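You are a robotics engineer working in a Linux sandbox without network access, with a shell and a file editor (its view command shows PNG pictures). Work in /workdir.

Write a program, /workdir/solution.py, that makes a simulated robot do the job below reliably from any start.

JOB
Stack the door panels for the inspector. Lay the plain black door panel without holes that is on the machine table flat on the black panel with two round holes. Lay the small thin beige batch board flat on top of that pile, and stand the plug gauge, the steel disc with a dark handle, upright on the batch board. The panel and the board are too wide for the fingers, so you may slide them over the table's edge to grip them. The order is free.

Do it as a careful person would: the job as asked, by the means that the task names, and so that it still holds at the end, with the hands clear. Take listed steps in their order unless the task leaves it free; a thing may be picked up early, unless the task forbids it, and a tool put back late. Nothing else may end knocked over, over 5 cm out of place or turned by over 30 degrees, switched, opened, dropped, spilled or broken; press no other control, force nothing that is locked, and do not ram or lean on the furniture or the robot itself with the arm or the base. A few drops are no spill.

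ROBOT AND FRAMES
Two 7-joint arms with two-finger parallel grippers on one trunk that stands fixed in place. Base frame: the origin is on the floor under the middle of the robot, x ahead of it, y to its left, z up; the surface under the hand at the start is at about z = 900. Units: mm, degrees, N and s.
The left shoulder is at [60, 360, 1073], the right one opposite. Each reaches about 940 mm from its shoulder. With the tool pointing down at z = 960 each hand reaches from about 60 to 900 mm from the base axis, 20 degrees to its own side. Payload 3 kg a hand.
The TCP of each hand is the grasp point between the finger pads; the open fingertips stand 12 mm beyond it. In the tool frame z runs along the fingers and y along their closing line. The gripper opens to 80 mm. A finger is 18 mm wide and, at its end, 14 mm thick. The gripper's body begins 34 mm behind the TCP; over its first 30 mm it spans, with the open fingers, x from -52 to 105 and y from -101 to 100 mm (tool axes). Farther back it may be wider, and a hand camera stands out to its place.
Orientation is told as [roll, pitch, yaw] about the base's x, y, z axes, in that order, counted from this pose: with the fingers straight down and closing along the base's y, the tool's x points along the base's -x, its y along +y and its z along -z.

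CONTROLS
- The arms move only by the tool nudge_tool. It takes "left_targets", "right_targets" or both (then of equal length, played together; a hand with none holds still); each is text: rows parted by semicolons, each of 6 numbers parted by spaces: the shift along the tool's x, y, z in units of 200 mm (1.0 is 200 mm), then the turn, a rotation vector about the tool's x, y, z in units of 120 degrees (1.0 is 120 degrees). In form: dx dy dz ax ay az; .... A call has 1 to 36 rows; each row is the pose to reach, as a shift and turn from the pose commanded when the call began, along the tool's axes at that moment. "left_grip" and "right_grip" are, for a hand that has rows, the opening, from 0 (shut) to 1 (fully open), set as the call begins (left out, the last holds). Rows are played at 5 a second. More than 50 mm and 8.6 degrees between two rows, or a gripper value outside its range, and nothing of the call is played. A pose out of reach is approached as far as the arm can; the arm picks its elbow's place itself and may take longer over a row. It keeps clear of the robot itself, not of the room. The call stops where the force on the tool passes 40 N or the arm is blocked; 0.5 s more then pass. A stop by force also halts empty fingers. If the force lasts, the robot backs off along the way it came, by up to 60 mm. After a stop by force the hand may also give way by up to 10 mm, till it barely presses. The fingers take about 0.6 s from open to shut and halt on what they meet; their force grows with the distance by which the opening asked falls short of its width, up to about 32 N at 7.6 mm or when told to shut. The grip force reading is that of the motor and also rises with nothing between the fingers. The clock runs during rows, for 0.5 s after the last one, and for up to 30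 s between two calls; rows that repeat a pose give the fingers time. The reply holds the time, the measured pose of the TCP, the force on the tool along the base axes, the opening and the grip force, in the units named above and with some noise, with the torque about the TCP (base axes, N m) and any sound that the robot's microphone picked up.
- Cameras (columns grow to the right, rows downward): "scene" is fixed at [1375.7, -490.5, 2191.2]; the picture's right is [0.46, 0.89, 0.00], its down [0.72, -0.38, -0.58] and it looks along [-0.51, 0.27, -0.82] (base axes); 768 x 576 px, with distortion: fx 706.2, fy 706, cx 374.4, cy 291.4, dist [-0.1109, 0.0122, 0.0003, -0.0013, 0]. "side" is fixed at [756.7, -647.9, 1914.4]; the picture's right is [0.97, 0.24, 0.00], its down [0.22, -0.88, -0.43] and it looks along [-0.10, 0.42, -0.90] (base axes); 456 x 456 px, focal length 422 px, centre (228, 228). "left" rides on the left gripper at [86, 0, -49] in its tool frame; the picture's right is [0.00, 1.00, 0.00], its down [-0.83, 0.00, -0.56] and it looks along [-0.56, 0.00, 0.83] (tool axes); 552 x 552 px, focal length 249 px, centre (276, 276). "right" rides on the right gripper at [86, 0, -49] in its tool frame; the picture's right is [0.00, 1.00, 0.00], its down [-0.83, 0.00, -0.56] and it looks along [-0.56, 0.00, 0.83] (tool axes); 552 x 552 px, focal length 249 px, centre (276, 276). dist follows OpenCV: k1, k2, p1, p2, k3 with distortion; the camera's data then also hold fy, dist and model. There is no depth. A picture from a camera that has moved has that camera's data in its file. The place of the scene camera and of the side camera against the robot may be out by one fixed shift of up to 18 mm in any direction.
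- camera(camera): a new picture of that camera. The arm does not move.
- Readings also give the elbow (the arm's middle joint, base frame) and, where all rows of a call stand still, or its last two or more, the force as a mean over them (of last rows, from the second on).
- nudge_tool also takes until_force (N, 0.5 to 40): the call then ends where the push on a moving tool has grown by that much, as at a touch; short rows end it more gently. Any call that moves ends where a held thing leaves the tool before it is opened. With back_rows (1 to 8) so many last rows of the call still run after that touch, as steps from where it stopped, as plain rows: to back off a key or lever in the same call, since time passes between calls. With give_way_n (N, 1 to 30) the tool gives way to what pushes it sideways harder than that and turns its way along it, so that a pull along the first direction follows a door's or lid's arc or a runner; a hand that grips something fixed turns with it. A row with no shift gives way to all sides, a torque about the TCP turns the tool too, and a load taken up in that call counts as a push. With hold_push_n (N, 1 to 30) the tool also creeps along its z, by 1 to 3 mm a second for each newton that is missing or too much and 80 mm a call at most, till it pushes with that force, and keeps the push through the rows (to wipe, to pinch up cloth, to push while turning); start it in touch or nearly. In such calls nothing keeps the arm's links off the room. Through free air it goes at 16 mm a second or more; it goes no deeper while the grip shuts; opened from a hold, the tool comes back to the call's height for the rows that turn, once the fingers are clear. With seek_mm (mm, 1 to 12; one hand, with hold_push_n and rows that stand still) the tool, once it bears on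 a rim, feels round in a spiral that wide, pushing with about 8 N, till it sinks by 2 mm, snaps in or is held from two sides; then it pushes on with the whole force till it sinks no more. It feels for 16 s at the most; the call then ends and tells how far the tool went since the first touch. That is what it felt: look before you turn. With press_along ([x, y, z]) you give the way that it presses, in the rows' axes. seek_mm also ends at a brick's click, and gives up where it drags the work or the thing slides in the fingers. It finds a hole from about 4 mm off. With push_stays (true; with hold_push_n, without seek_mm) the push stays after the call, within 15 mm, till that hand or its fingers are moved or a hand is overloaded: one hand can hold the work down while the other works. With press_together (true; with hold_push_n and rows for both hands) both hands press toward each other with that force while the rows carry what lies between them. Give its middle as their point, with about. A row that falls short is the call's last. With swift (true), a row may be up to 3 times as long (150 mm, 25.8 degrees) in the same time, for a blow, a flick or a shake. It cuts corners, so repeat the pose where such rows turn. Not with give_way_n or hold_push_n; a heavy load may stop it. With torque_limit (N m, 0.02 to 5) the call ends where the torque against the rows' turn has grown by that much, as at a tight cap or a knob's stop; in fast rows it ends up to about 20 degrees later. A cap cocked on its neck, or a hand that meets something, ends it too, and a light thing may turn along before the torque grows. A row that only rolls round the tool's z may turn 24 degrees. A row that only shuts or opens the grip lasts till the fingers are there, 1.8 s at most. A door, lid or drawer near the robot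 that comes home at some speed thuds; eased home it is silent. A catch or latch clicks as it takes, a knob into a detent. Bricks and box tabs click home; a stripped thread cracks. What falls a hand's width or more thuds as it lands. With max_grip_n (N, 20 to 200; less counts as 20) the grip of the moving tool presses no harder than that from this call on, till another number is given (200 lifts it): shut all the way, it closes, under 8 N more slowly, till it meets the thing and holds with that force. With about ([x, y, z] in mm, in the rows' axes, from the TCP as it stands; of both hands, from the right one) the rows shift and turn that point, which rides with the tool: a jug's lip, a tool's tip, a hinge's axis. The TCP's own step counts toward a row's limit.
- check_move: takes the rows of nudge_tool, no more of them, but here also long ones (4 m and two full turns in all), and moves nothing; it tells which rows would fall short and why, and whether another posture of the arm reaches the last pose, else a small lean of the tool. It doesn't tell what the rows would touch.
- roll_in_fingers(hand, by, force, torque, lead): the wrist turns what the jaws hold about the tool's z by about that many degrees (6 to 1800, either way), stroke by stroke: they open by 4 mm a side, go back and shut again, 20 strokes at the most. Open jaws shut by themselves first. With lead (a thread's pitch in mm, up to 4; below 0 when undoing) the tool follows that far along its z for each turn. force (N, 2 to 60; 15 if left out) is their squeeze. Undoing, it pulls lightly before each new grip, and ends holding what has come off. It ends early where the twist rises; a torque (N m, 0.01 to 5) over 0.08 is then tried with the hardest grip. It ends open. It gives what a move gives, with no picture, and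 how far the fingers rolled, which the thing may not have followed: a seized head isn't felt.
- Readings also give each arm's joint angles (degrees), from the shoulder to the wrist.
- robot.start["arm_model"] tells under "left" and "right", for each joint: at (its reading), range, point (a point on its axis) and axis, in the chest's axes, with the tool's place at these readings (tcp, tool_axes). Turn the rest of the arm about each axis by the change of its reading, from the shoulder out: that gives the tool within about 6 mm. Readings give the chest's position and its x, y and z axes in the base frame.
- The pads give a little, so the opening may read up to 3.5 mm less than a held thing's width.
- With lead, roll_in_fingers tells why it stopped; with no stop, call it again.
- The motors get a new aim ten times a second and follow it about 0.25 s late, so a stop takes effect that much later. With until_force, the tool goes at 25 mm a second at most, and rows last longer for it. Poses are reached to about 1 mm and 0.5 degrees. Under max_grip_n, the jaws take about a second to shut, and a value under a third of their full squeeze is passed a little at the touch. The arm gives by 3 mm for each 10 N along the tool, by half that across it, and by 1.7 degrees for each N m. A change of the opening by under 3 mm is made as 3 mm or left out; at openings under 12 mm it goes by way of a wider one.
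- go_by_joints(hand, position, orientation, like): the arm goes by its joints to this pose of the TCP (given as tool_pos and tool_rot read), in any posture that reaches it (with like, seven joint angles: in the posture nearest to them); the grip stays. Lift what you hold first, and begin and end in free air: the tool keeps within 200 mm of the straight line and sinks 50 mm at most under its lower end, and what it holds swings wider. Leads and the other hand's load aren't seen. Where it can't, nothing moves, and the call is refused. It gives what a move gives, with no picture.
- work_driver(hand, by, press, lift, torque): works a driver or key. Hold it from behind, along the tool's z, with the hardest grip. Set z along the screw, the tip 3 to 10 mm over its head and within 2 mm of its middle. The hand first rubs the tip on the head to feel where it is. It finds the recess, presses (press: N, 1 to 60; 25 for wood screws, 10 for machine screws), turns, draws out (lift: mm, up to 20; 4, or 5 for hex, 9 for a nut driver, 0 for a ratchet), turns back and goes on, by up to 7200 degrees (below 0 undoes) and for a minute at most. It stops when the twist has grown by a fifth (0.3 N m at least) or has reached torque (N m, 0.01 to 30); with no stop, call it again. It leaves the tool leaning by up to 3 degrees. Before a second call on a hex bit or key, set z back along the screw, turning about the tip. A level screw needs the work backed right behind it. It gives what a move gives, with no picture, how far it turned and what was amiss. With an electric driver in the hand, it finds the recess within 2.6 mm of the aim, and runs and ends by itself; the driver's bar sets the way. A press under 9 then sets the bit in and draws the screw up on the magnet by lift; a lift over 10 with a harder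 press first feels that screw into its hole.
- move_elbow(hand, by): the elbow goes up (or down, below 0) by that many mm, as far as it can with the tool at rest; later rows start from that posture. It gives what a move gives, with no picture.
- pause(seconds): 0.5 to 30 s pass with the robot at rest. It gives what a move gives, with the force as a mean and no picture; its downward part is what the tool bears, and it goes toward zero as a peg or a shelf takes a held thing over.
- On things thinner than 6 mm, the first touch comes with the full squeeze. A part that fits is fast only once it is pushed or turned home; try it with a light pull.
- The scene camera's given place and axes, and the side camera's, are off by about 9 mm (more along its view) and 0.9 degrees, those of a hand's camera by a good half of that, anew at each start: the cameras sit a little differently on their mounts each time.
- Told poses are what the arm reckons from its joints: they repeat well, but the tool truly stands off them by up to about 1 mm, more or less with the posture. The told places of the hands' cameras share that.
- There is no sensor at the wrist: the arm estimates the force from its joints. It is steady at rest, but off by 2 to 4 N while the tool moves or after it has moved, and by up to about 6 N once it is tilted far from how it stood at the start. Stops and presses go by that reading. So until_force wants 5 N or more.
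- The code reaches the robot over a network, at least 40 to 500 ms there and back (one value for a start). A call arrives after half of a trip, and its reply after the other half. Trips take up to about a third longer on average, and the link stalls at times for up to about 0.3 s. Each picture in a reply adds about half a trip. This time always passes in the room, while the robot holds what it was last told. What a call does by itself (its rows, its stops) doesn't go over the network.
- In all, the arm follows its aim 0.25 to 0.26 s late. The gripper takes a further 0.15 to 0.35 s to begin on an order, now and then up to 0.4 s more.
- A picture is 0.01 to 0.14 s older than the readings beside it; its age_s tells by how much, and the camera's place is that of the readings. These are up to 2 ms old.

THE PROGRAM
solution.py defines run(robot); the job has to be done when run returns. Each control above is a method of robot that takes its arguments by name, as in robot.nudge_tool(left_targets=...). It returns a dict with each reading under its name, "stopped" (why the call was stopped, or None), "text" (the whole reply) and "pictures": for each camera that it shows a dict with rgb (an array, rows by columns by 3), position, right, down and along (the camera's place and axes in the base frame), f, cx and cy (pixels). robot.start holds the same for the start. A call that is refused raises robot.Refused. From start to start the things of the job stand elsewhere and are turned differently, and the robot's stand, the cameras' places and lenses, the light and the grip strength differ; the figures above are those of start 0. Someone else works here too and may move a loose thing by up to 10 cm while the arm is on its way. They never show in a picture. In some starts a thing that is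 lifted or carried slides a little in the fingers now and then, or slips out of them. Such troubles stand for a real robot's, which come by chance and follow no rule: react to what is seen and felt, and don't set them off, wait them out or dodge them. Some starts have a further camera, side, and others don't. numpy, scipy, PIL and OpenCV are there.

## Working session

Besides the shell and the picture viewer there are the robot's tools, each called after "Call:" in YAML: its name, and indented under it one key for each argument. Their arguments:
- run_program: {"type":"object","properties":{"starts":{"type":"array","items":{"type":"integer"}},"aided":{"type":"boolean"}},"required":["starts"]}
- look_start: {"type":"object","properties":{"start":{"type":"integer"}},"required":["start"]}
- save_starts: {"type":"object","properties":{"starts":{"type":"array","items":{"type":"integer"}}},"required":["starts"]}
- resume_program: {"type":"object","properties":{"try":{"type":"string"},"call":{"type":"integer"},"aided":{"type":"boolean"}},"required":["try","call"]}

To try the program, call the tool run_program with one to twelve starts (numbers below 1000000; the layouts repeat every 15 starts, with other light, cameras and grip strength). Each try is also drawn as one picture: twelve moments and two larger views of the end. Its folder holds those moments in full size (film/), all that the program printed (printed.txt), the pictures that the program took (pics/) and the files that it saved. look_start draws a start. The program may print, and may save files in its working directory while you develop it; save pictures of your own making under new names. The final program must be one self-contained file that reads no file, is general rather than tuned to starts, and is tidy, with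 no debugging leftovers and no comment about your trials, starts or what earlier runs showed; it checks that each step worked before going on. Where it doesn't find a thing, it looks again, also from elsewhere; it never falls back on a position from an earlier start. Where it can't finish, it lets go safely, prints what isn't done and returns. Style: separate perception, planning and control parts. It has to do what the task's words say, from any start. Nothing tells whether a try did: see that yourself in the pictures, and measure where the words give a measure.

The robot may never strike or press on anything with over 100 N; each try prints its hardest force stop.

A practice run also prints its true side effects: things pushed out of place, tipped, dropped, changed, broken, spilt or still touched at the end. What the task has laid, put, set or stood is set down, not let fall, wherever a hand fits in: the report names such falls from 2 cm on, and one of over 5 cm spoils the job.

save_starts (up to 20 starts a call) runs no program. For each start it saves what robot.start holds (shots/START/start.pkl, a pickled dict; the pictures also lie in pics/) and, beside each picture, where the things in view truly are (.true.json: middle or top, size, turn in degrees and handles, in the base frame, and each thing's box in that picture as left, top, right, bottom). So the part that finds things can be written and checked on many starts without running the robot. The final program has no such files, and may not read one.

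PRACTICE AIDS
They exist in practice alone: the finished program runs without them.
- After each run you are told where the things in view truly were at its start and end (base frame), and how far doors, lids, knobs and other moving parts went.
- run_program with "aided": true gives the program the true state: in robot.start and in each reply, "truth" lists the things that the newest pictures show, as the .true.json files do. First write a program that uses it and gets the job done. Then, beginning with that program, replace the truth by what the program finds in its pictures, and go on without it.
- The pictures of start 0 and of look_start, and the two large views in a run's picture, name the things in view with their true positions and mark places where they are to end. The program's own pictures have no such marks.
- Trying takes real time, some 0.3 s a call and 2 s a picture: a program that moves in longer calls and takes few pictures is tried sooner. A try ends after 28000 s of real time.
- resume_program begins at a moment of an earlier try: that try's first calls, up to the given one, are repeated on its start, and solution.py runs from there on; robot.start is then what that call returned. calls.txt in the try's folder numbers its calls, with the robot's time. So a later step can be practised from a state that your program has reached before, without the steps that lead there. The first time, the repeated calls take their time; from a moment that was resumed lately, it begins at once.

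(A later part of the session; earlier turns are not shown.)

```bash
cd /workdir && sed -n 2080,2560p solution.py
```

```text
    @property
    def layout(self):
        return next(iter(self.spaces.values())).layout

    @property
    def support(self):
        return getattr(self.layout, SUPPORTS[self.name])

    def in_spaces(self, spaces):
        """This planner for a layout that has changed since."""
        planner = copy.copy(self)
        planner.spaces = spaces
        return planner

    def _plan(self, picks_of):
        choices = []
        for hand, grip in itertools.product(self.spaces, self.grips):
            picks = picks_of(hand, grip)
            choices.append((self.whim(), grip, self.loaded(hand, grip), picks, self.puts(hand, grip) if picks else []))
        return plan_transfer(choices, self.random)


class FlatTransfer(TransferPlanner):
    """Plans how a flat thing gets from the table's edge onto its support."""

    def __init__(self, spaces, name, sag, random, whim):
        super().__init__(spaces, name, random, whim)
        self.kind, self.sag = FLAT_KINDS[name], sag
        self.grips = [EdgeGrip(self.kind, roll, tilt)
                      for tilt in (50, self.kind.release_tilt + 4) for roll in (90, -90)]

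    def loaded(self, hand, grip):
        return self.spaces[hand].without(self.name).holding(grip.load(self.sag))

    def puts(self, hand, grip):
        """The fits that lay the thing on its support, the best first."""
        space = self.loaded(hand, grip)
        courses = [course for course in self._lay_courses(grip) if self._is_free(space, course, "ease")]
        return fit_courses(space, courses)

    def _lay_courses(self, grip):
        recess = PANEL_RECESS if self.name == "board" else 0.0
        askews = (0, -10, 10, -22, 22, -35, 35, -50, 50, -70, 70, 90)
        for side, askew, short in itertools.product((0, 180), askews, self.kind.shortfalls):
            heading = self.support.yaw + self.kind.grip_yaw + side + askew
            bed = flat_frame(*self.support.middle[:2], self.support.top - recess, heading) @ frame((-short, 0, 0))
            course = grip.lay(bed, self.sag)
            course.cost = (abs(short - self.kind.shortfalls[0]) + (50 - grip.tilt) / 2
                           + self.kind.turn_cost * (abs(askew) + 12 * (askew != 0)))
            yield course

    @staticmethod
    def _is_free(space, course, let_go_in=None):
        """Whether the hand is free all along the course, and the load while it is held."""
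        held = itertools.takewhile(lambda name: name != let_go_in, course.legs)
        poses = np.array([pose for name in held for pose in course.legs[name] if name != "ready"])
        standing = Obstacles.of(space.layout, ("table", "bored", "plain", "board"))
        return (space.hand_clearance(course.steps).min() >= 0.5
                and standing.clearance_of(space.load.balls, poses).min() >= 6)

    def picks(self, hand, grip, places):
        """The fits that take the thing up from these places, each given with its cost.

        It is lifted toward the inside of the table, as far as there is room for that.
        """
        space, inward = self.loaded(hand, grip), heading_vector(self.layout.inward)
        courses = []
        for place, cost in places:
            heading = self.layout.inward + wrap(place[2] + self.kind.grip_yaw - self.layout.inward, 180)
            course = grip.pick(bed_of(placed(self.thing, place), heading), self.sag)
            if self._is_free(space, course):
                ends = np.array([shifted(course.legs["lift"][0], distance * inward) for distance in range(0, 61, 15)])
                lacks = np.maximum(0, AMPLE - space.tool_clearance(ends))
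                legs = course.legs | {"lift": [ends[lacks.argmin()]]}
                courses.append(Course(legs, cost + 2 * lacks.min(), place=place))
        return fit_courses(space, courses)

    def _edge_places(self, slide):
        """Places with their costs to which the thing can be slid and where it overhangs enough for a finger."""
        reach = self.grips[0].length / 2 - self.kind.depth - self.kind.push - FINGERTIP
        along = apply(inverse(self.layout.machine), self.thing.middle)[1]
        places = []
        for slant, shift in itertools.product((0, -15, 15, -30, 30, -42, 42), range(-450, 451, 45)):
            inside = reach * math.cos(math.radians(slant)) - 9 * abs(math.sin(math.radians(slant))) - 15
            place = np.array([*apply(self.layout.machine, (inside, along + shift, 0))[:2],
                              self.layout.inward + slant + self.kind.grip_yaw])
            places.append((place, slide.cost(place) / 8 + slant ** 2 / 60 + self.whim()))
        return [(place, cost) for place, cost in places if cost < np.inf]

    def plan(self, places=None):
        """The best transfer from where the thing lies, or from one of these places with their costs; or None."""
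        return self._plan(partial(self.picks, places=[(place_of(self.thing.pose), 0.0)] if places is None else places))

    def strokes_to_edge(self, slide):
        """Fits that slide the thing toward a place from which it can be carried."""
        places, goals, options = self._edge_places(slide), [], []
        while len(goals) < 4 and (transfer := self.plan(places)):
            if options and transfer.cost + 70 > min(cost for cost, _ in options):
                break
            goals.append(transfer.pick.course.place)
            places = [(place, cost) for place, cost in places if place is not goals[-1]]
            if fits := slide.strokes(self.spaces, goals[-1]):
                options.append((transfer.cost + fits[0].cost, fits))
        if options:
            return min(options, key=lambda option: option[0])[1]
        return slide.sidesteps(self.spaces, goals[0]) if goals else []


# ======================================================================================
# Planning: the gauge
# ======================================================================================

@dataclass(frozen=True)
class HandleGrip:
    """How the gauge sits in fingers that close level across its handle."""
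    pitch: float            # of the fingers when the gauge is upright
    roll: float
    short: float = 0.0      # the TCP stops this far before the handle's axis,
    below_top: float = 22.0  # and so far under its top
    thickness = 20.0

    @property
    def hold(self):
        """The tool's pose in the frame of the gauge's middle."""
        height = GAUGE_SIZE[2] / 2 - self.below_top
        return backed_off(frame((0, 0, height), tool_axes(0, self.pitch, self.roll)), self.short)

    def load(self, most_lean):
        balls = moved_balls(inverse(self.hold), ball_grid(GAUGE_SIZE, 15.0))
        return Load(balls, 1, self.hold[2, :3], most_lean)

    def pick(self, gauge_pose):
        grasp = gauge_pose @ self.hold
        raised = shifted(grasp, 6 * UP)
        return Course({"ready": [backed_off(grasp, 58)], "reach": [grasp], "lift": [raised, backed_off(raised, 35)]},
                      math.degrees(math.acos(min(1.0, -grasp[2, 2]))) / 4)

    def put(self, outcome):
        landed = outcome @ self.hold
        return Course({"above": [shifted(landed, 35 * UP)], "land": [landed], "leave": [backed_off(landed, 62)]},
                      outcome=outcome)


class GaugeTransfer(TransferPlanner):
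    """Plans how the gauge, standing or lying, gets upright onto the board."""

    HEADINGS = range(0, 360, 20)
    STANDING_GRIPS = [HandleGrip(*numbers) for numbers in (
        (90, 0), (70, 0), (56, 0), (48, 0), (68, 180), (45, 180), (20, 180), (10, 180, 3, 20), (4, 180, 3, 15))]
    LYING_GRIPS = [HandleGrip(20, 180, 6), HandleGrip(12, 180, 6), HandleGrip(4, 180, 6, 15)]

    def __init__(self, spaces, random, whim):
        super().__init__(spaces, "gauge", random, whim)
        self.is_standing = is_upright(self.thing.pose)
        self.grips = self.STANDING_GRIPS if self.is_standing else self.LYING_GRIPS

    def loaded(self, hand, grip):
        return self.spaces[hand].without("gauge").holding(grip.load(35.0 if self.is_standing else 125.0))

    def _fit(self, hand, grip, courses, least):
        space = self.loaded(hand, grip)
        gaps = [space.hand_clearance(course.steps).min() for course in courses]
        return fit_courses(space, [replace(course, cost=course.cost + max(0.0, AMPLE - gap))
                                   for course, gap in zip(courses, gaps) if gap >= least], most=5)

    def _all_ways_round(self, middle):
        return [flat_frame(*middle, heading) for heading in self.HEADINGS]

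    def picks(self, hand, grip):
        poses = self._all_ways_round(self.thing.middle) if self.is_standing else [self.thing.pose]
        return self._fit(hand, grip, [grip.pick(pose) for pose in poses], 3 if self.is_standing else 0)

    def puts(self, hand, grip):
        middle = (*self.support.middle[:2], self.support.top + GAUGE_SIZE[2] / 2)
        return self._fit(hand, grip, [grip.put(pose) for pose in self._all_ways_round(middle)], 8)

    def plan(self):
        return self._plan(self.picks)


class GaugeShift(GaugeTransfer):
    """Plans how a lying gauge that no hand can stand up is laid down where one can."""

    def __init__(self, spaces, random, whim):
        super().__init__(spaces, random, whim)
        self.grips = [HandleGrip(pitch, roll, 6, 32) for pitch in (-34, -20, -6, 10, 24, 36) for roll in (0, 180)]

    @cached_property
    def _handy_poses(self):
        """Poses on the bare table from which it can be stood up, the best first."""
        layout, along = self.layout.without("gauge"), apply(inverse(self.layout.machine), self.thing.middle)[1]
        grid = list(itertools.product((150, 250, 350), along + np.arange(-400, 401, 100), [20]))
        middles = apply(layout.machine, grid)
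        middles = middles[Obstacles.of(layout, ("table",)).distance(middles) > 100]
        poses = [layout.resting_pose("gauge", middle * (1, 1, 0) + heading * UP, lying=True)
                 for middle in middles for heading in range(0, 360, 45)]
        fits = [fit for hand, grip in itertools.product(self.spaces, self.LYING_GRIPS)
                if GaugeTransfer.puts(self, hand, grip)
                for fit in self._fit(hand, grip, [replace(grip.pick(pose), outcome=pose) for pose in poses], 0)
                if fit.clearance >= AMPLE]
        handy = {id(fit.course.outcome): fit.course.outcome for fit in fits}.values()
        return sorted(handy, key=lambda pose: np.linalg.norm(pose[:3, 3] - self.thing.middle))[:40]

    def picks(self, hand, grip):
        """Fingers that come at a slant turn the gauge their way as they shut."""
        courses = []
        for slant in (0, -20, 20, -40, 40):
            courses.append(grip.pick(moved_to(self.thing.pose, place_of(self.thing.pose) + slant * UP)))
            courses[-1].cost += abs(slant)
        return self._fit(hand, grip, courses, 0)

    def puts(self, hand, grip):
        return self._fit(hand, grip, [grip.put(pose) for pose in self._handy_poses], 0)


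# ======================================================================================
# Planning: where to look from
# ======================================================================================

SIGHT_LINE = np.array([-0.293, 0.0, 0.956])     # in the tool frame: the middle of what the fingers leave free
PATCHES = [((depth, depth + 320), (along, along + 380), (0, 20))        # of the table, in the machine frame
           for depth in (0, 280) for along in range(-1300, 300, 380)]


class Search:
    """The looks that have been spent on a thing since it was last known, and where to look next."""

    def __init__(self):
        self.targets, self.eyes = [], []
        self.patches = list(PATCHES)

    @property
    def is_exhausted(self):
        return not self.patches

    def has_dwelt_on(self, thing):
        return sum(np.linalg.norm(target.middle - thing.middle) < 60 for target in self.targets) >= 3

    def next_target(self, layout, name):
        """The thing where it is thought to be; when that has not helped, the patches of the table from near to far."""
        thing = getattr(layout, name)
        if thing is not None and not self.has_dwelt_on(thing):
            self.targets.append(thing)
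            return thing
        near = np.array([450, 0, TABLE_HEIGHT]) if thing is None else thing.middle
        self.patches.sort(key=lambda patch: np.linalg.norm(Block.spanning(layout.machine, *patch).middle - near))
        return Block.spanning(layout.machine, *self.patches.pop(0))


def look_fits(space, target, shun):
    """Fits that show a box to the hand's camera, from places well away from the shunned ones."""
    points = np.concatenate([target.outline(), [target.outline().mean(0)]])
    middle, distance, courses = points.mean(0), 190 + max(target.size) / 2.5, []
    for heading, (pitch, roll), farther in itertools.product(
            range(0, 360, 30), ((90, 0), (75, 0), (60, 0), (73, 180), (55, 180), (40, 180), (25, 180)), (0, -70, 70)):
        axes = tool_axes(heading, pitch, roll)
        sight = axes @ SIGHT_LINE
        eye = middle - (distance + farther) * sight
        cost = math.degrees(math.acos(-sight[2])) / 1.5 + abs(farther) / 7
        cost += sum(max(0.0, 0.8 * distance - np.linalg.norm(eye - place)) for place in shun)
        rays = points + np.linspace(0.1, 1, 24)[:, None, None] * (eye - points)
        cost += 150 * (space.room.distance(rays) < 0).any(0).mean()
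        courses.append(Course({"look": [frame(eye - axes @ HAND_CAMERA[:3, 3], axes)]}, cost))
    gaps = space.hand_clearance(np.array([course.steps[0] for course in courses]))
    return fit_courses(space, [course for course, gap in zip(courses, gaps) if gap >= AMPLE + 10], most=4)


# ======================================================================================
# Control: the arms
# ======================================================================================

class Setback(Exception):
    """A step has not worked; the job goes on from a new look at the table."""


class Body:
    """The robot's controls and its latest readings."""

    def __init__(self, robot):
        self.robot, self.readings = robot, dict(robot.start)
        chest = frame(robot.start["chest position"], np.array(robot.start["chest axes"], float).T)
        self.arms = {hand: Arm(self, hand, ArmModel(robot.start["arm_model"][hand], chest)) for hand in HANDS}

    def call(self, control, **arguments):
        try:
            reply = getattr(self.robot, control)(**arguments)
        except self.robot.Refused as refusal:
            raise Setback(f"the robot has refused a call ({refusal})") from refusal
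        self.readings.update(reply)
        return reply

    def other(self, hand):
        return self.arms[HANDS[1 - HANDS.index(hand)]]


class Arm:
    """One arm, moved through tool poses of the base frame."""

    ROWS_PER_CALL = 36
    STRAY = 10.0            # degrees by which a joint may leave a planned way
    MOST_BULGE = 22.0       # mm by which the hand may swing out while the arm comes back to a planned posture

    def __init__(self, body, hand, model):
        self.body, self.hand, self.model = body, hand, model
        self.aim = self.pose            # the commanded pose
        self.opening = self.width       # the commanded opening
        self.strength = None            # the grip force that it reads when shut on nothing
        self.least_width = None         # while it holds something: under this width the thing is gone

    def _reading(self, name):
        return self.body.readings[f"{self.hand}_{name}"]

    @property
    def pose(self):
        turn = Rotation.from_euler("xyz", self._reading("tool_rot"), degrees=True)
        return frame(self._reading("tool_pos"), turn.as_matrix() @ TOOL_DOWN)

    @property
    def posture(self):
        return np.array(self._reading("joint angles"), float)

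    @property
    def width(self):
        return self._reading("width")

    @property
    def grip_force(self):
        return self._reading("gripper_force")

    @property
    def is_holding(self):
        return self.least_width is not None

    def _check_hold(self):
        if self.is_holding and self.width < self.least_width:
            self.least_width = None
            raise Setback("the held thing has slipped out of the fingers")

    def play(self, poses, **options):
        """Plays poses as rows; tells whether all of them were reached."""
        while len(poses):
            relative = inverse(self.aim) @ poses[:self.ROWS_PER_CALL]
            turns = Rotation.from_matrix(relative[:, :3, :3]).as_rotvec(degrees=True)
            count = max(1, leading(np.linalg.norm(turns, axis=1) < 100))
            rows = np.column_stack([relative[:count, :3, 3] / 200, turns[:count] / 120])
            reply = self.body.call("nudge_tool", **options, **{
                f"{self.hand}_targets": "; ".join(" ".join(f"{number:.5f}" for number in row) for row in rows),
                f"{self.hand}_grip": min(1.0, self.opening / FULL_OPENING)})
            cut_short = bool(reply["stopped"]) or any("out of reach" in key for key in reply)
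            self.aim = self.pose if cut_short else poses[count - 1]
            self._check_hold()
            if cut_short:
                return False
            poses = poses[count:]
        return True

    def try_move(self, poses, step=25.0, turn=5.0, **options):
        return self.play(interpolate(self.aim, poses, step, turn), **options)

    def move(self, poses, step=25.0, turn=5.0, **options):
        if not self.try_move(poses, step, turn, **options):
            raise Setback(f"the {self.hand} hand was held up on its way")

    def persist(self, poses, step, turn, unless=lambda: False):
        """Goes through the poses; where a jolt stops the hand, it goes on gently from there."""
        steps = interpolate(self.aim, poses, step, turn)
        for _ in range(4):
            if self.play(steps) or unless():
                return
            nearest = nearest_pose(steps, self.aim)
            steps = np.concatenate([interpolate(self.aim, steps[nearest:nearest + 1], 1.0, turn), steps[nearest + 1:]])
        raise Setback(f"the {self.hand} hand is held up again and again")

    def set_opening(self, opening, rows=4):
        """Opens or shuts the fingers and gives them time for it."""
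        self.opening = opening
        self.play(np.array([self.aim] * rows))

    def try_grip(self):
        self.set_opening(0.0, rows=6)
        self.strength = max(self.grip_force, 5.0)
        self.set_opening(FULL_OPENING)

    def take_hold(self, thickness):
        """Shuts the fingers; tells whether they hold something of about that thickness."""
        self.set_opening(0.0, rows=7)
        if thickness - 4.5 <= self.width <= thickness + 6:
            self.least_width = self.width / 2
        return self.is_holding

    def let_go(self, *openings):
        self.least_width = None
        for opening in openings:
            self.set_opening(opening, rows=3)

    def travel(self, space, way):
        """Follows a planned way; tells whether it has come to the end without straying from the way's postures."""
        pace = 1.0 if space.load is None else 0.6
        reached, way = way[0], self._paced(space, way, pace)
        while self.model.bulge(self.posture, reached) < self.MOST_BULGE:
            if not len(way):
                return True
            count = self._advance(space, way, pace)
            if not count:
                break
            reached, way = way[count - 1], way[count:]
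        return False

    def _paced(self, space, way, pace):
        """The way cut into the steps of one row each; they are shorter where it is narrow."""
        way = np.concatenate([way[:1], way])
        tools = self.model.tools(way)
        gaps = np.array([pose_gap(a, b) for a, b in itertools.pairwise(tools)]) / (38, 6)
        rows = np.maximum(gaps.max(1), np.abs(np.diff(way, axis=0)).max(1) / 6)
        rows /= np.minimum(pace, np.clip(space.clearance(way[1:]) / AMPLE, 0.4, 1))
        marks = np.concatenate([[0], np.cumsum(rows + 1e-6)])
        wanted = np.linspace(0, marks[-1], math.ceil(marks[-1]) + 1)[1:]
        return np.column_stack([np.interp(wanted, marks, joint) for joint in way.T])

    def _advance(self, space, way, pace):
        """Goes some steps of a way, by rows where the arm keeps to it by itself, else by its joints; gives how many."""
        way = way[:self.ROWS_PER_CALL]
        tools = self.model.tools(way)
        present = space.clearance(self.posture[None])[0]
        needed = np.minimum(np.minimum.accumulate(space.clearance(way)), min(15, present)) - 6
        (path,), (clearance,) = space.follow(self.posture[None], tools[None])
        free = clearance >= needed
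        count = leading(free & (np.abs(path - way).max(1) < self.STRAY))
        if count < min(4, len(way)):
            if hopped := self._hop_along(space, way, needed, 25 * pace):
                return hopped
            count = leading(free[:4])
        if count:
            self.move(tools[:count], 45, 7.5)
        return count

    def _hop_along(self, space, way, needed, longest):
        """Goes by the joints as far along the way as a free straight line leads; gives how far."""
        for count in range(max(1, leading(np.abs(way - self.posture).max(1) <= longest)), 0, -1):
            line = np.linspace(self.posture, way[count - 1], 8)
            spare = space.clearance(line).min() - needed[count - 1]
            if spare >= 3 and np.abs(space.levelled(line) - line).max() < 4 or count == 1 and spare >= -3:
                return count if self.hop(way[count - 1]) else 0
        return 0

    def settle(self, posture):
        """Takes up a nearby posture closely: where the elbow falls short of it, the arm is sent as far beyond."""
        if self.hop(posture) and 1.5 < np.abs(posture - self.posture).max() < 10:
            self.hop(posture, beyond=posture - self.posture)

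    def hop(self, posture, beyond=0.0):
        """Goes to a nearby posture by the joints; tells whether the robot agreed to that."""
        tool = self.model.tool(posture)
        turn = Rotation.from_matrix(tool[:3, :3] @ TOOL_DOWN).as_euler("xyz", degrees=True)
        try:
            reply = self.body.call("go_by_joints", hand=self.hand, position=tool[:3, 3].tolist(),
                                   orientation=turn.tolist(), like=(posture + beyond).tolist())
        except Setback:
            return False
        self.aim = self.pose if reply["stopped"] else tool
        self._check_hold()
        if reply["stopped"]:
            raise Setback(f"the {self.hand} arm was held up on its way")
        return True


# ======================================================================================
# Control: handling the things
# ======================================================================================

@contextmanager
def retreating(arm, poses):
    """Takes the open hand out of harm's way through these poses if what is done inside fails."""
    try:
        yield
    except Setback:
        if not arm.is_holding:
            arm.set_opening(FULL_OPENING)
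            arm.try_move(poses() if callable(poses) else poses, step=10, turn=3)
        raise
```

```bash
cd /workdir && sed -n 2560,2974p solution.py; cat dev/logged.py; cat build.py; cat dev/brief.sh
```

```text
def feel_top(arm, touch, sink):
    """Sends the hand so far below the top of a thing; gives how far over the touch pose that top is."""
    arm.move([shifted(touch, 5 * UP)], step=5, until_force=10)
    for depth in (sink, sink + 2, sink + 4):
        arm.persist([shifted(touch, -depth * UP)], 0.8, 1)
        if arm.pose[2, 3] - arm.aim[2, 3] > max(1.2, sink - 2):
            return arm.pose[2, 3] - touch[2, 3]
    raise Setback("the fingers find nothing to press on")


def pinch_frame(arm, touch):
    """Takes a panel's frame between the fingers; gives how far over the touch pose the hand is then."""
    level = feel_top(arm, touch, 2.5) + 1.1
    if level > PANEL_RECESS + 0.3:
        raise Setback("the finger has not come down into the panel's field")
    for opening in (FULL_OPENING, FRAME_WIDTH + 10, FRAME_WIDTH - np.clip(150 / arm.strength, 5, 9)):
        arm.opening = opening
        arm.persist([shifted(touch, level * UP)] * (1 if opening == FULL_OPENING else 5), 1, 1)
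    if abs(arm.width - FRAME_WIDTH) > 2.5:
        raise Setback("the fingers have not got hold of the panel's frame")
    return level


def slide_with(arm, course):
    """Puts the hand on a flat thing, slides it and takes the hand off again; gives how the hand has moved."""
    touch, manner = course.legs["touch"][0], course.manner

    def has_lost_it():
        return manner is PINCH and abs(arm.width - FRAME_WIDTH) > 2.5

    with retreating(arm, lambda: [shifted(arm.pose, HOVER * UP)]):
        level = pinch_frame(arm, touch) if manner is PINCH else feel_top(arm, touch, manner.sink) - manner.sink
        start = arm.aim
        way = interpolate(start, [shifted(pose, level * UP) for pose in course.legs["slide"]], 10, 2.2)
        for part in np.array_split(way, math.ceil(len(way) / 12)):
            arm.persist(part, 11, 2.5, unless=has_lost_it)
            if has_lost_it():
                break
        end = way[nearest_pose(way, arm.aim)]
        if manner is PINCH:
            arm.opening = FRAME_WIDTH + 14
            arm.persist([arm.aim] * 4, 1, 1)
        arm.persist([shifted(end, (manner.sink + 4) * UP)], 4, 2)
    arm.opening = FULL_OPENING
    arm.move([shifted(end, (HOVER - level) * UP)], step=12)
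    return end @ inverse(start)


def pick_up(arm, course, thickness):
    """Reaches in, shuts the fingers on the thing and lifts it."""
    legs = course.legs
    with retreating(arm, legs["ready"]):
        arm.move(legs["reach"], step=5, until_force=12)
        if not arm.take_hold(thickness):
            raise Setback("the fingers have not got hold of the thing")
    with retreating(arm, lambda: [shifted(backed_off(arm.pose, 50), 20 * UP)]):
        lifted = arm.try_move(legs.get("tilt", []) + legs["lift"], step=12, turn=3)
    if not lifted:
        undo_pick(arm, course)
        raise Setback("the thing has not come up freely")


def undo_pick(arm, course):
    """Goes back through the course that has picked a thing up, and lets go of it where it lay."""
    legs = course.legs
    steps = interpolate(legs["reach"][0], legs["reach"] + legs.get("tilt", []) + legs["lift"], 6, 2.5)
    arm.try_move(steps[nearest_pose(steps, arm.aim)::-1], step=7, turn=3)
    arm.let_go(arm.width + 8, FULL_OPENING)
    arm.move(legs["ready"], step=8)


def lay_down(arm, course):
    """Lands a flat thing on its far edge, eases the near edge down and draws the finger out."""
    legs = course.legs
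    arm.move(legs["land"][:1], step=6)
    arm.move(legs["land"][1:], step=10, turn=2.5)
    arm.let_go(*np.linspace(arm.width, FULL_OPENING, 5)[1:])
    outward = (legs["draw"][0] - legs["ease"][-1])[:3, 3]
    with retreating(arm, lambda: [shifted(arm.pose, 2 * outward + 4 * UP), shifted(arm.pose, 2 * outward + 45 * UP)]):
        arm.move(legs["ease"], step=6, turn=2.5)
        arm.move(legs["draw"], step=3)
    arm.move(legs["leave"], step=12)


def stand_down(arm, course):
    """Lowers the gauge till it stands, opens the fingers and draws back."""
    land = course.legs["land"][0]
    if arm.try_move([shifted(land, 14 * UP)], step=5, until_force=8):
        arm.try_move([shifted(land, -5 * UP)], step=1.5, until_force=6)
    arm.let_go(arm.width + 8, FULL_OPENING)
    arm.move([shifted(pose, (arm.aim[2, 3] - land[2, 3]) * UP) for pose in course.legs["leave"]], step=10)


# ======================================================================================
# The job
# ======================================================================================

TITLES = {"bored": "the bored panel", "plain": "the plain panel", "board": "the batch board", "gauge": "the plug gauge"}
MOST_MISFIT = {"plain": (12.0, 4.0), "board": (25.0, 90.0)}     # mm and degrees off the middle of the support


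def is_level(thing):
    return thing.pose[2, 2] > 0.999


def is_stacked(layout, name):
    """Whether a thing lies flat or stands upright on what it belongs on."""
    thing, support = getattr(layout, name), getattr(layout, SUPPORTS[name])
    return (thing is not None and support is not None and is_level(thing)
            and abs(thing.middle[2] - thing.size[2] / 2 - support.top) < PANEL_RECESS + 1
            and support.covers(thing.middle, GAUGE_SIZE[0] / 2 if name == "gauge" else 0))


def is_askew(layout, name):
    """Whether a stacked flat thing is too far off the middle of its support, and still free to be slid."""
    thing, support = getattr(layout, name), getattr(layout, SUPPORTS[name])
    misfit = np.linalg.norm((thing.middle - support.middle)[:2]), abs(wrap(thing.yaw - support.yaw, 180))
    return (np.any(np.greater(misfit, MOST_MISFIT[name]))
            and not any(upper.top > thing.top and upper.gap_to(thing) < 0 for upper in layout.above(name)))


class Job:
    """Looks at the table and does what is left to do, step by step."""

    MOST_STEPS = 70
    MOST_SQUARINGS = 4

    def __init__(self, body, sight):
        self.body, self.sight = body, sight
        self.random = np.random.default_rng(0)
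        self.resting = {}               # hand: the posture in which it has been put out of the way
        self.searches = {name: Search() for name in SIZES}
        self.squarings = 0
        self.failures = 0               # of late
        self.cargo = None               # while a thing is carried: its planner and its transfer

    @property
    def layout(self):
        return self.sight.layout

    def run(self):
        pictures = self.body.robot.start["pictures"]
        for hand, arm in self.body.arms.items():
            self.sight.calibrate(hand, pictures[hand], arm.width)
        self.study(pictures)
        for step in itertools.islice(iter(self.next_step, None), self.MOST_STEPS):
            self.attempt(step)
        for _ in range(3):
            if self.cargo:
                self.attempt(self.put_back)
            if not self.cargo and not self.is_retired():
                self.attempt(self.retire)
        self.report()

    def next_step(self):
        """What is to be done next; None if all is done, or nothing more can be."""
        layout = self.layout
        if self.cargo:
            can_go_on = self.sight.is_seen(SUPPORTS[self.cargo[0].name]) and self.failures < 3
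            return self.deliver if can_go_on else self.put_back
        if any(arm.strength is None for arm in self.body.arms.values()):
            return self.prepare
        for name in SIZES:
            if not self.is_known(name):
                return None if self.searches[name].is_exhausted else partial(self.look_for, name)
        for name in FLAT_KINDS:
            if not is_stacked(layout, name):
                return partial(self.fetch_flat if is_level(getattr(layout, name)) else self.pull_down, name)
            if is_askew(layout, name) and self.squarings < self.MOST_SQUARINGS:
                return partial(self.square, name)
        if not is_stacked(layout, "gauge"):
            return self.fetch_gauge
        return None if self.is_retired() else self.retire

    def attempt(self, step):
        try:
            step()
            self.failures *= 0.7
        except Setback as setback:
            self.failures += 1
            print(f"Setback: {setback}.")
            self.note_loss()
            self.glance()

    def note_loss(self):
        """If the carried thing is gone from the hand, opens that and expects the thing below it."""
        if self.cargo and not self.carrier.is_holding:
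            name, middle = self.cargo[0].name, self.load().middle
            self.cargo, carrier = None, self.carrier
            if self.sight.held:
                self.expect(name, self.layout.resting_pose(name, middle * (1, 1, 0)))
            carrier.let_go(FULL_OPENING)

    def report(self):
        undone = [f"{TITLES[name]} is not seen on {TITLES[support]}" for name, support in SUPPORTS.items()
                  if not (is_stacked(self.layout, name) and self.is_known(name))]
        if not self.is_retired():
            undone.append("the hands are not clear")
        print(f"Not done: {'; '.join(undone)}." if undone else "Done: the pile is stacked and the hands are clear.")

    # Getting about ---------------------------------------------------------------------

    def space(self, hand, other_posture=None):
        other = self.body.other(hand)
        return Space(hand, self.body.arms[hand].model, self.layout,
                     robot_balls(other.model, other.posture if other_posture is None else other_posture))

    def spaces(self):
        """The room of each arm while the other one rests."""
        return {hand: self.space(hand, self.resting[self.body.other(hand).hand]) for hand in HANDS}

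    def is_resting(self, hand):
        return hand in self.resting and np.abs(self.body.arms[hand].posture - self.resting[hand]).max() <= 3

    def is_retired(self):
        return all(self.is_resting(hand) for hand in HANDS)

    def rest(self, hand):
        if not self.is_resting(hand):
            space = self.space(hand)
            self.go_to(space, rest_fits(space))
            self.resting[hand] = self.body.arms[hand].posture

    def retire(self):
        """Folds both arms away and looks at the free table."""
        for hand in self.random.permutation(HANDS).tolist() if self.failures else HANDS:
            self.rest(hand)
        self.glance()

    def prepare(self):
        self.retire()
        for arm in self.body.arms.values():
            arm.try_grip()

    def go_to(self, space, fits):
        """Takes the arm to the beginning of one of the fits, and gives that."""
        arm = self.body.arms[space.hand]
        for _ in range(3):
            found = plan_approach(space, arm.posture, fits, self.random)
            if not found:
                raise Setback(f"no free way is found for the {arm.hand} arm")
            if arm.travel(space, found[0]):
                return found[1]
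        raise Setback(f"the {arm.hand} arm does not keep to its way")

    def approach(self, fits):
        """Clears the other arm away and takes the hand to where one of its fits begins; gives that."""
        arm = self.body.arms[min(fits, key=lambda fit: fit.cost).hand]
        self.rest(self.body.other(arm.hand).hand)
        fit = self.go_to(self.space(arm.hand), [fit for fit in fits if fit.hand == arm.hand])
        if arm.opening != fit.course.opening:
            arm.set_opening(fit.course.opening)
        return fit

    def make_ready(self, space, fit):
        """Makes sure that the arm can go through the course from the posture that it has come into."""
        arm = self.body.arms[fit.hand]
        end, clearance = course_outcome(space, arm.posture, fit.course)
        if clearance < min(fit.clearance, 12) - 5 or arm.model.bulge(end, fit.postures[-1]) > arm.MOST_BULGE / 2:
            arm.settle(fit.postures[0])
            if course_outcome(space, arm.posture, fit.course)[1] < -8:
                raise Setback(f"the {arm.hand} arm has not come into the planned posture")

    # Looking ---------------------------------------------------------------------------

    def study(self, pictures):
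        arms = self.body.arms.values()
        fingers, balls = zip(*(hand_hiders(arm.model, arm.posture, arm.pose, arm.width) for arm in arms))
        load = [self.load().grown(4)] if self.cargo else []
        self.sight.study(pictures, [*itertools.chain(*fingers), *load], np.concatenate(balls))

    def glance(self, *hands):
        """Studies new pictures from the fixed cameras and those of these hands."""
        pictures = {}
        for camera in self.body.robot.start["pictures"]:
            if camera in hands or camera not in HANDS:
                pictures |= self.body.call("camera", camera=camera)["pictures"]
        self.study(pictures)

    def expect(self, name, pose):
        self.sight.expect(name, pose)
        self.searches[name] = Search()

    def is_known(self, name):
        """Whether a thing has been seen well, or as well as further looks are likely to show it."""
        return self.sight.is_sure(name) or (
            self.sight.is_seen(name) and self.searches[name].has_dwelt_on(getattr(self.layout, name)))

    def look_for(self, name):
        search = self.searches[name]
        target = search.next_target(self.layout, name)
        fits = [fit for space in self.spaces().values() for fit in look_fits(space, target, search.eyes)]
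        if not fits:
            raise Setback(f"no place is found from which to look for {TITLES[name]}")
        hand = min(fits, key=lambda fit: fit.cost + self.whim()
                   + joint_distance(self.body.arms[fit.hand].posture, fit.postures[0]) / 60).hand
        self.approach([fit for fit in fits if fit.hand == hand])
        self.glance(hand)
        search.eyes.append(apply(self.body.arms[hand].pose, HAND_CAMERA[:3, 3]))
        if self.sight.is_sure(name):
            self.searches[name] = Search()

    def confirm(self, fit, name, planned):
        """Looks whether a thing is still about where it was planned for; gives the course shifted to match."""
        self.glance(fit.hand)
        thing, axis = getattr(self.layout, name), 2 if name == "gauge" else 0
        if not self.sight.is_seen(name) or np.linalg.norm(thing.middle - planned.middle) > 8 or (
                abs(thing.pose[:3, axis] @ planned.pose[:3, axis]) < math.cos(math.radians(4))):
            raise Setback(f"{TITLES[name]} is not where it was taken to be")
        return fit.course.shifted((thing.middle - planned.middle) * (1, 1, 0))

    # Sliding ---------------------------------------------------------------------------

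    def whim(self):
        """A random cost that makes the next try differ from those that have just failed."""
        return self.random.uniform(0, 40 * min(self.failures, 4))

    def slide(self, planner, fits):
        """Slides a flat thing by the best of these strokes."""
        name = planner.name
        if not fits:
            raise Setback(f"no way is found to slide {TITLES[name]}")
        whims = {manner: 2 * self.whim() for manner in (PINCH, PRESS, LEAN)}
        fit = self.approach([replace(fit, course=replace(fit.course, cost=fit.course.cost + self.whim()
                                                         + whims[fit.course.manner])) for fit in fits])
        self.make_ready(self.space(fit.hand).without(name), fit)
        course = self.confirm(fit, name, planner.thing)
        before = getattr(self.layout, name).pose
        self.expect(name, before)
        self.expect(name, slide_with(self.body.arms[fit.hand], course) @ before)

    def square(self, name):
        """Slides a stacked thing to the middle of its support."""
        self.squarings += 1
        planner = Slide(self.layout, name, SUPPORTS[name])
        self.slide(planner, planner.strokes(self.spaces(), place_of(getattr(self.layout, SUPPORTS[name]).pose)))

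    def pull_down(self, name):
        """Slides a flat thing off the edge that it leans on."""
        planner, spaces = Slide(self.layout, name), self.spaces()
        goal = planner.start + 80 * unit(planner.thing.pose[:3, 2] * (1, 1, 0))
        self.slide(planner, planner.strokes(spaces, goal) or planner.sidesteps(spaces, goal))

    # Carrying --------------------------------------------------------------------------

    @property
    def carrier(self):
        return self.body.arms[self.cargo[1].pick.hand]

    def loaded_space(self):
        planner, transfer = self.cargo
        return self.spaces()[transfer.pick.hand].without(planner.name).holding(transfer.load)

    def load(self):
        """A box round the carried thing."""
        middles, radii = np.split(self.loaded_space().load.balls, [3], axis=1)
        return Block.spanning(self.carrier.pose, *zip((middles - radii).min(0), (middles + radii).max(0)))

    def fetch_flat(self, name):
        """Carries a flat thing to its support if a hand can take it where it lies, else slides it toward the edge."""
        strength = min(arm.strength for arm in self.body.arms.values())
        sag = float(np.clip(3.2 * (22.5 - strength), 3, 26)) if name == "plain" else 4.0
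        planner, slide = FlatTransfer(self.spaces(), name, sag, self.random, self.whim), Slide(self.layout, name)
        if self.whim() < 80 and (transfer := planner.plan()):
            self.carry(planner, transfer)
        else:
            self.slide(slide, planner.strokes_to_edge(slide))

    def fetch_gauge(self):
        """Stands the gauge on the board or, if it lies so that no hand can do that, lays it elsewhere."""
        for kind in (GaugeTransfer,) if is_upright(self.layout.gauge.pose) else (GaugeTransfer, GaugeShift):
            planner = kind(self.spaces(), self.random, self.whim)
            if transfer := planner.plan():
                return self.carry(planner, transfer)
        raise Setback(f"no way is found to move {TITLES['gauge']}")

    def carry(self, planner, transfer):
        name, pick, arm = planner.name, transfer.pick, self.body.arms[transfer.pick.hand]
        self.approach([pick])
        self.make_ready(self.space(arm.hand).without(name), pick)
        course = self.confirm(pick, name, planner.thing)
        self.expect(name, getattr(self.layout, name).pose)
        self.cargo = planner, transfer
        pick_up(arm, course, transfer.grip.thickness)
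        self.expect(name, None)
        if arm.travel(self.loaded_space(), transfer.way):
            self.put(planner, transfer.put)

    def deliver(self):
        """Plans anew how to take the carried thing to its support."""
        earlier, transfer = self.cargo
        planner = earlier.in_spaces(self.spaces())
        self.put(planner, self.go_to(self.loaded_space(), planner.puts(transfer.pick.hand, transfer.grip)))

    def put(self, planner, fit):
        self.make_ready(self.space(fit.hand), fit)
        course = self.confirm(fit, SUPPORTS[planner.name], planner.support)
        (stand_down if planner.name == "gauge" else lay_down)(self.carrier, course)
        self.cargo = None
        self.expect(planner.name, course.outcome)

    def put_back(self):
        """Sets the carried thing down where it was taken up."""
        planner, transfer = self.cargo
        space, course = self.loaded_space(), transfer.pick.course
        self.go_to(space, fit_courses(space, [Course({"back": list(course.steps[::-1])})]))
        undo_pick(self.carrier, course)
        self.cargo = None
        self.expect(planner.name, planner.thing.pose)


def run(robot):
    Job(Body(robot), Sight()).run()
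import sys; sys.path.insert(0,'/workdir/dev')
from harness import *
def run(robot): run_with(robot,LoggedSight)
import glob,sys
def source():
    return '\n\n'.join(open(f).read().rstrip('\n')+'\n' for f in sorted(glob.glob('/workdir/parts/*.py')))
if __name__=='__main__':
    s=source(); open('/workdir/dev/sol.py','w').write(s)
    final=''.join(l for l in s.splitlines(True) if not l.rstrip().endswith('# DEV'))
    open('/workdir/dev/final.py','w').write(final)
    if 'lib' not in sys.argv: open('/workdir/solution.py','w').write(final)
#!/bin/bash
# only the troubles in a run's notes
for d in "$@"; do echo "== $d $(grep strength $d/notes.txt | cut -c1-30) $(ls $d/pics | grep -c side | sed 's/^0$/noside/;s/^[0-9]*$//')"; grep -E "Setback|MOVED|stopped|refused| !|Trace|Error|Not done|square|pull_down|put_back|deliver|sound|heard|reach| \?" $d/notes.txt | cut -c1-${W:-150}; done
```

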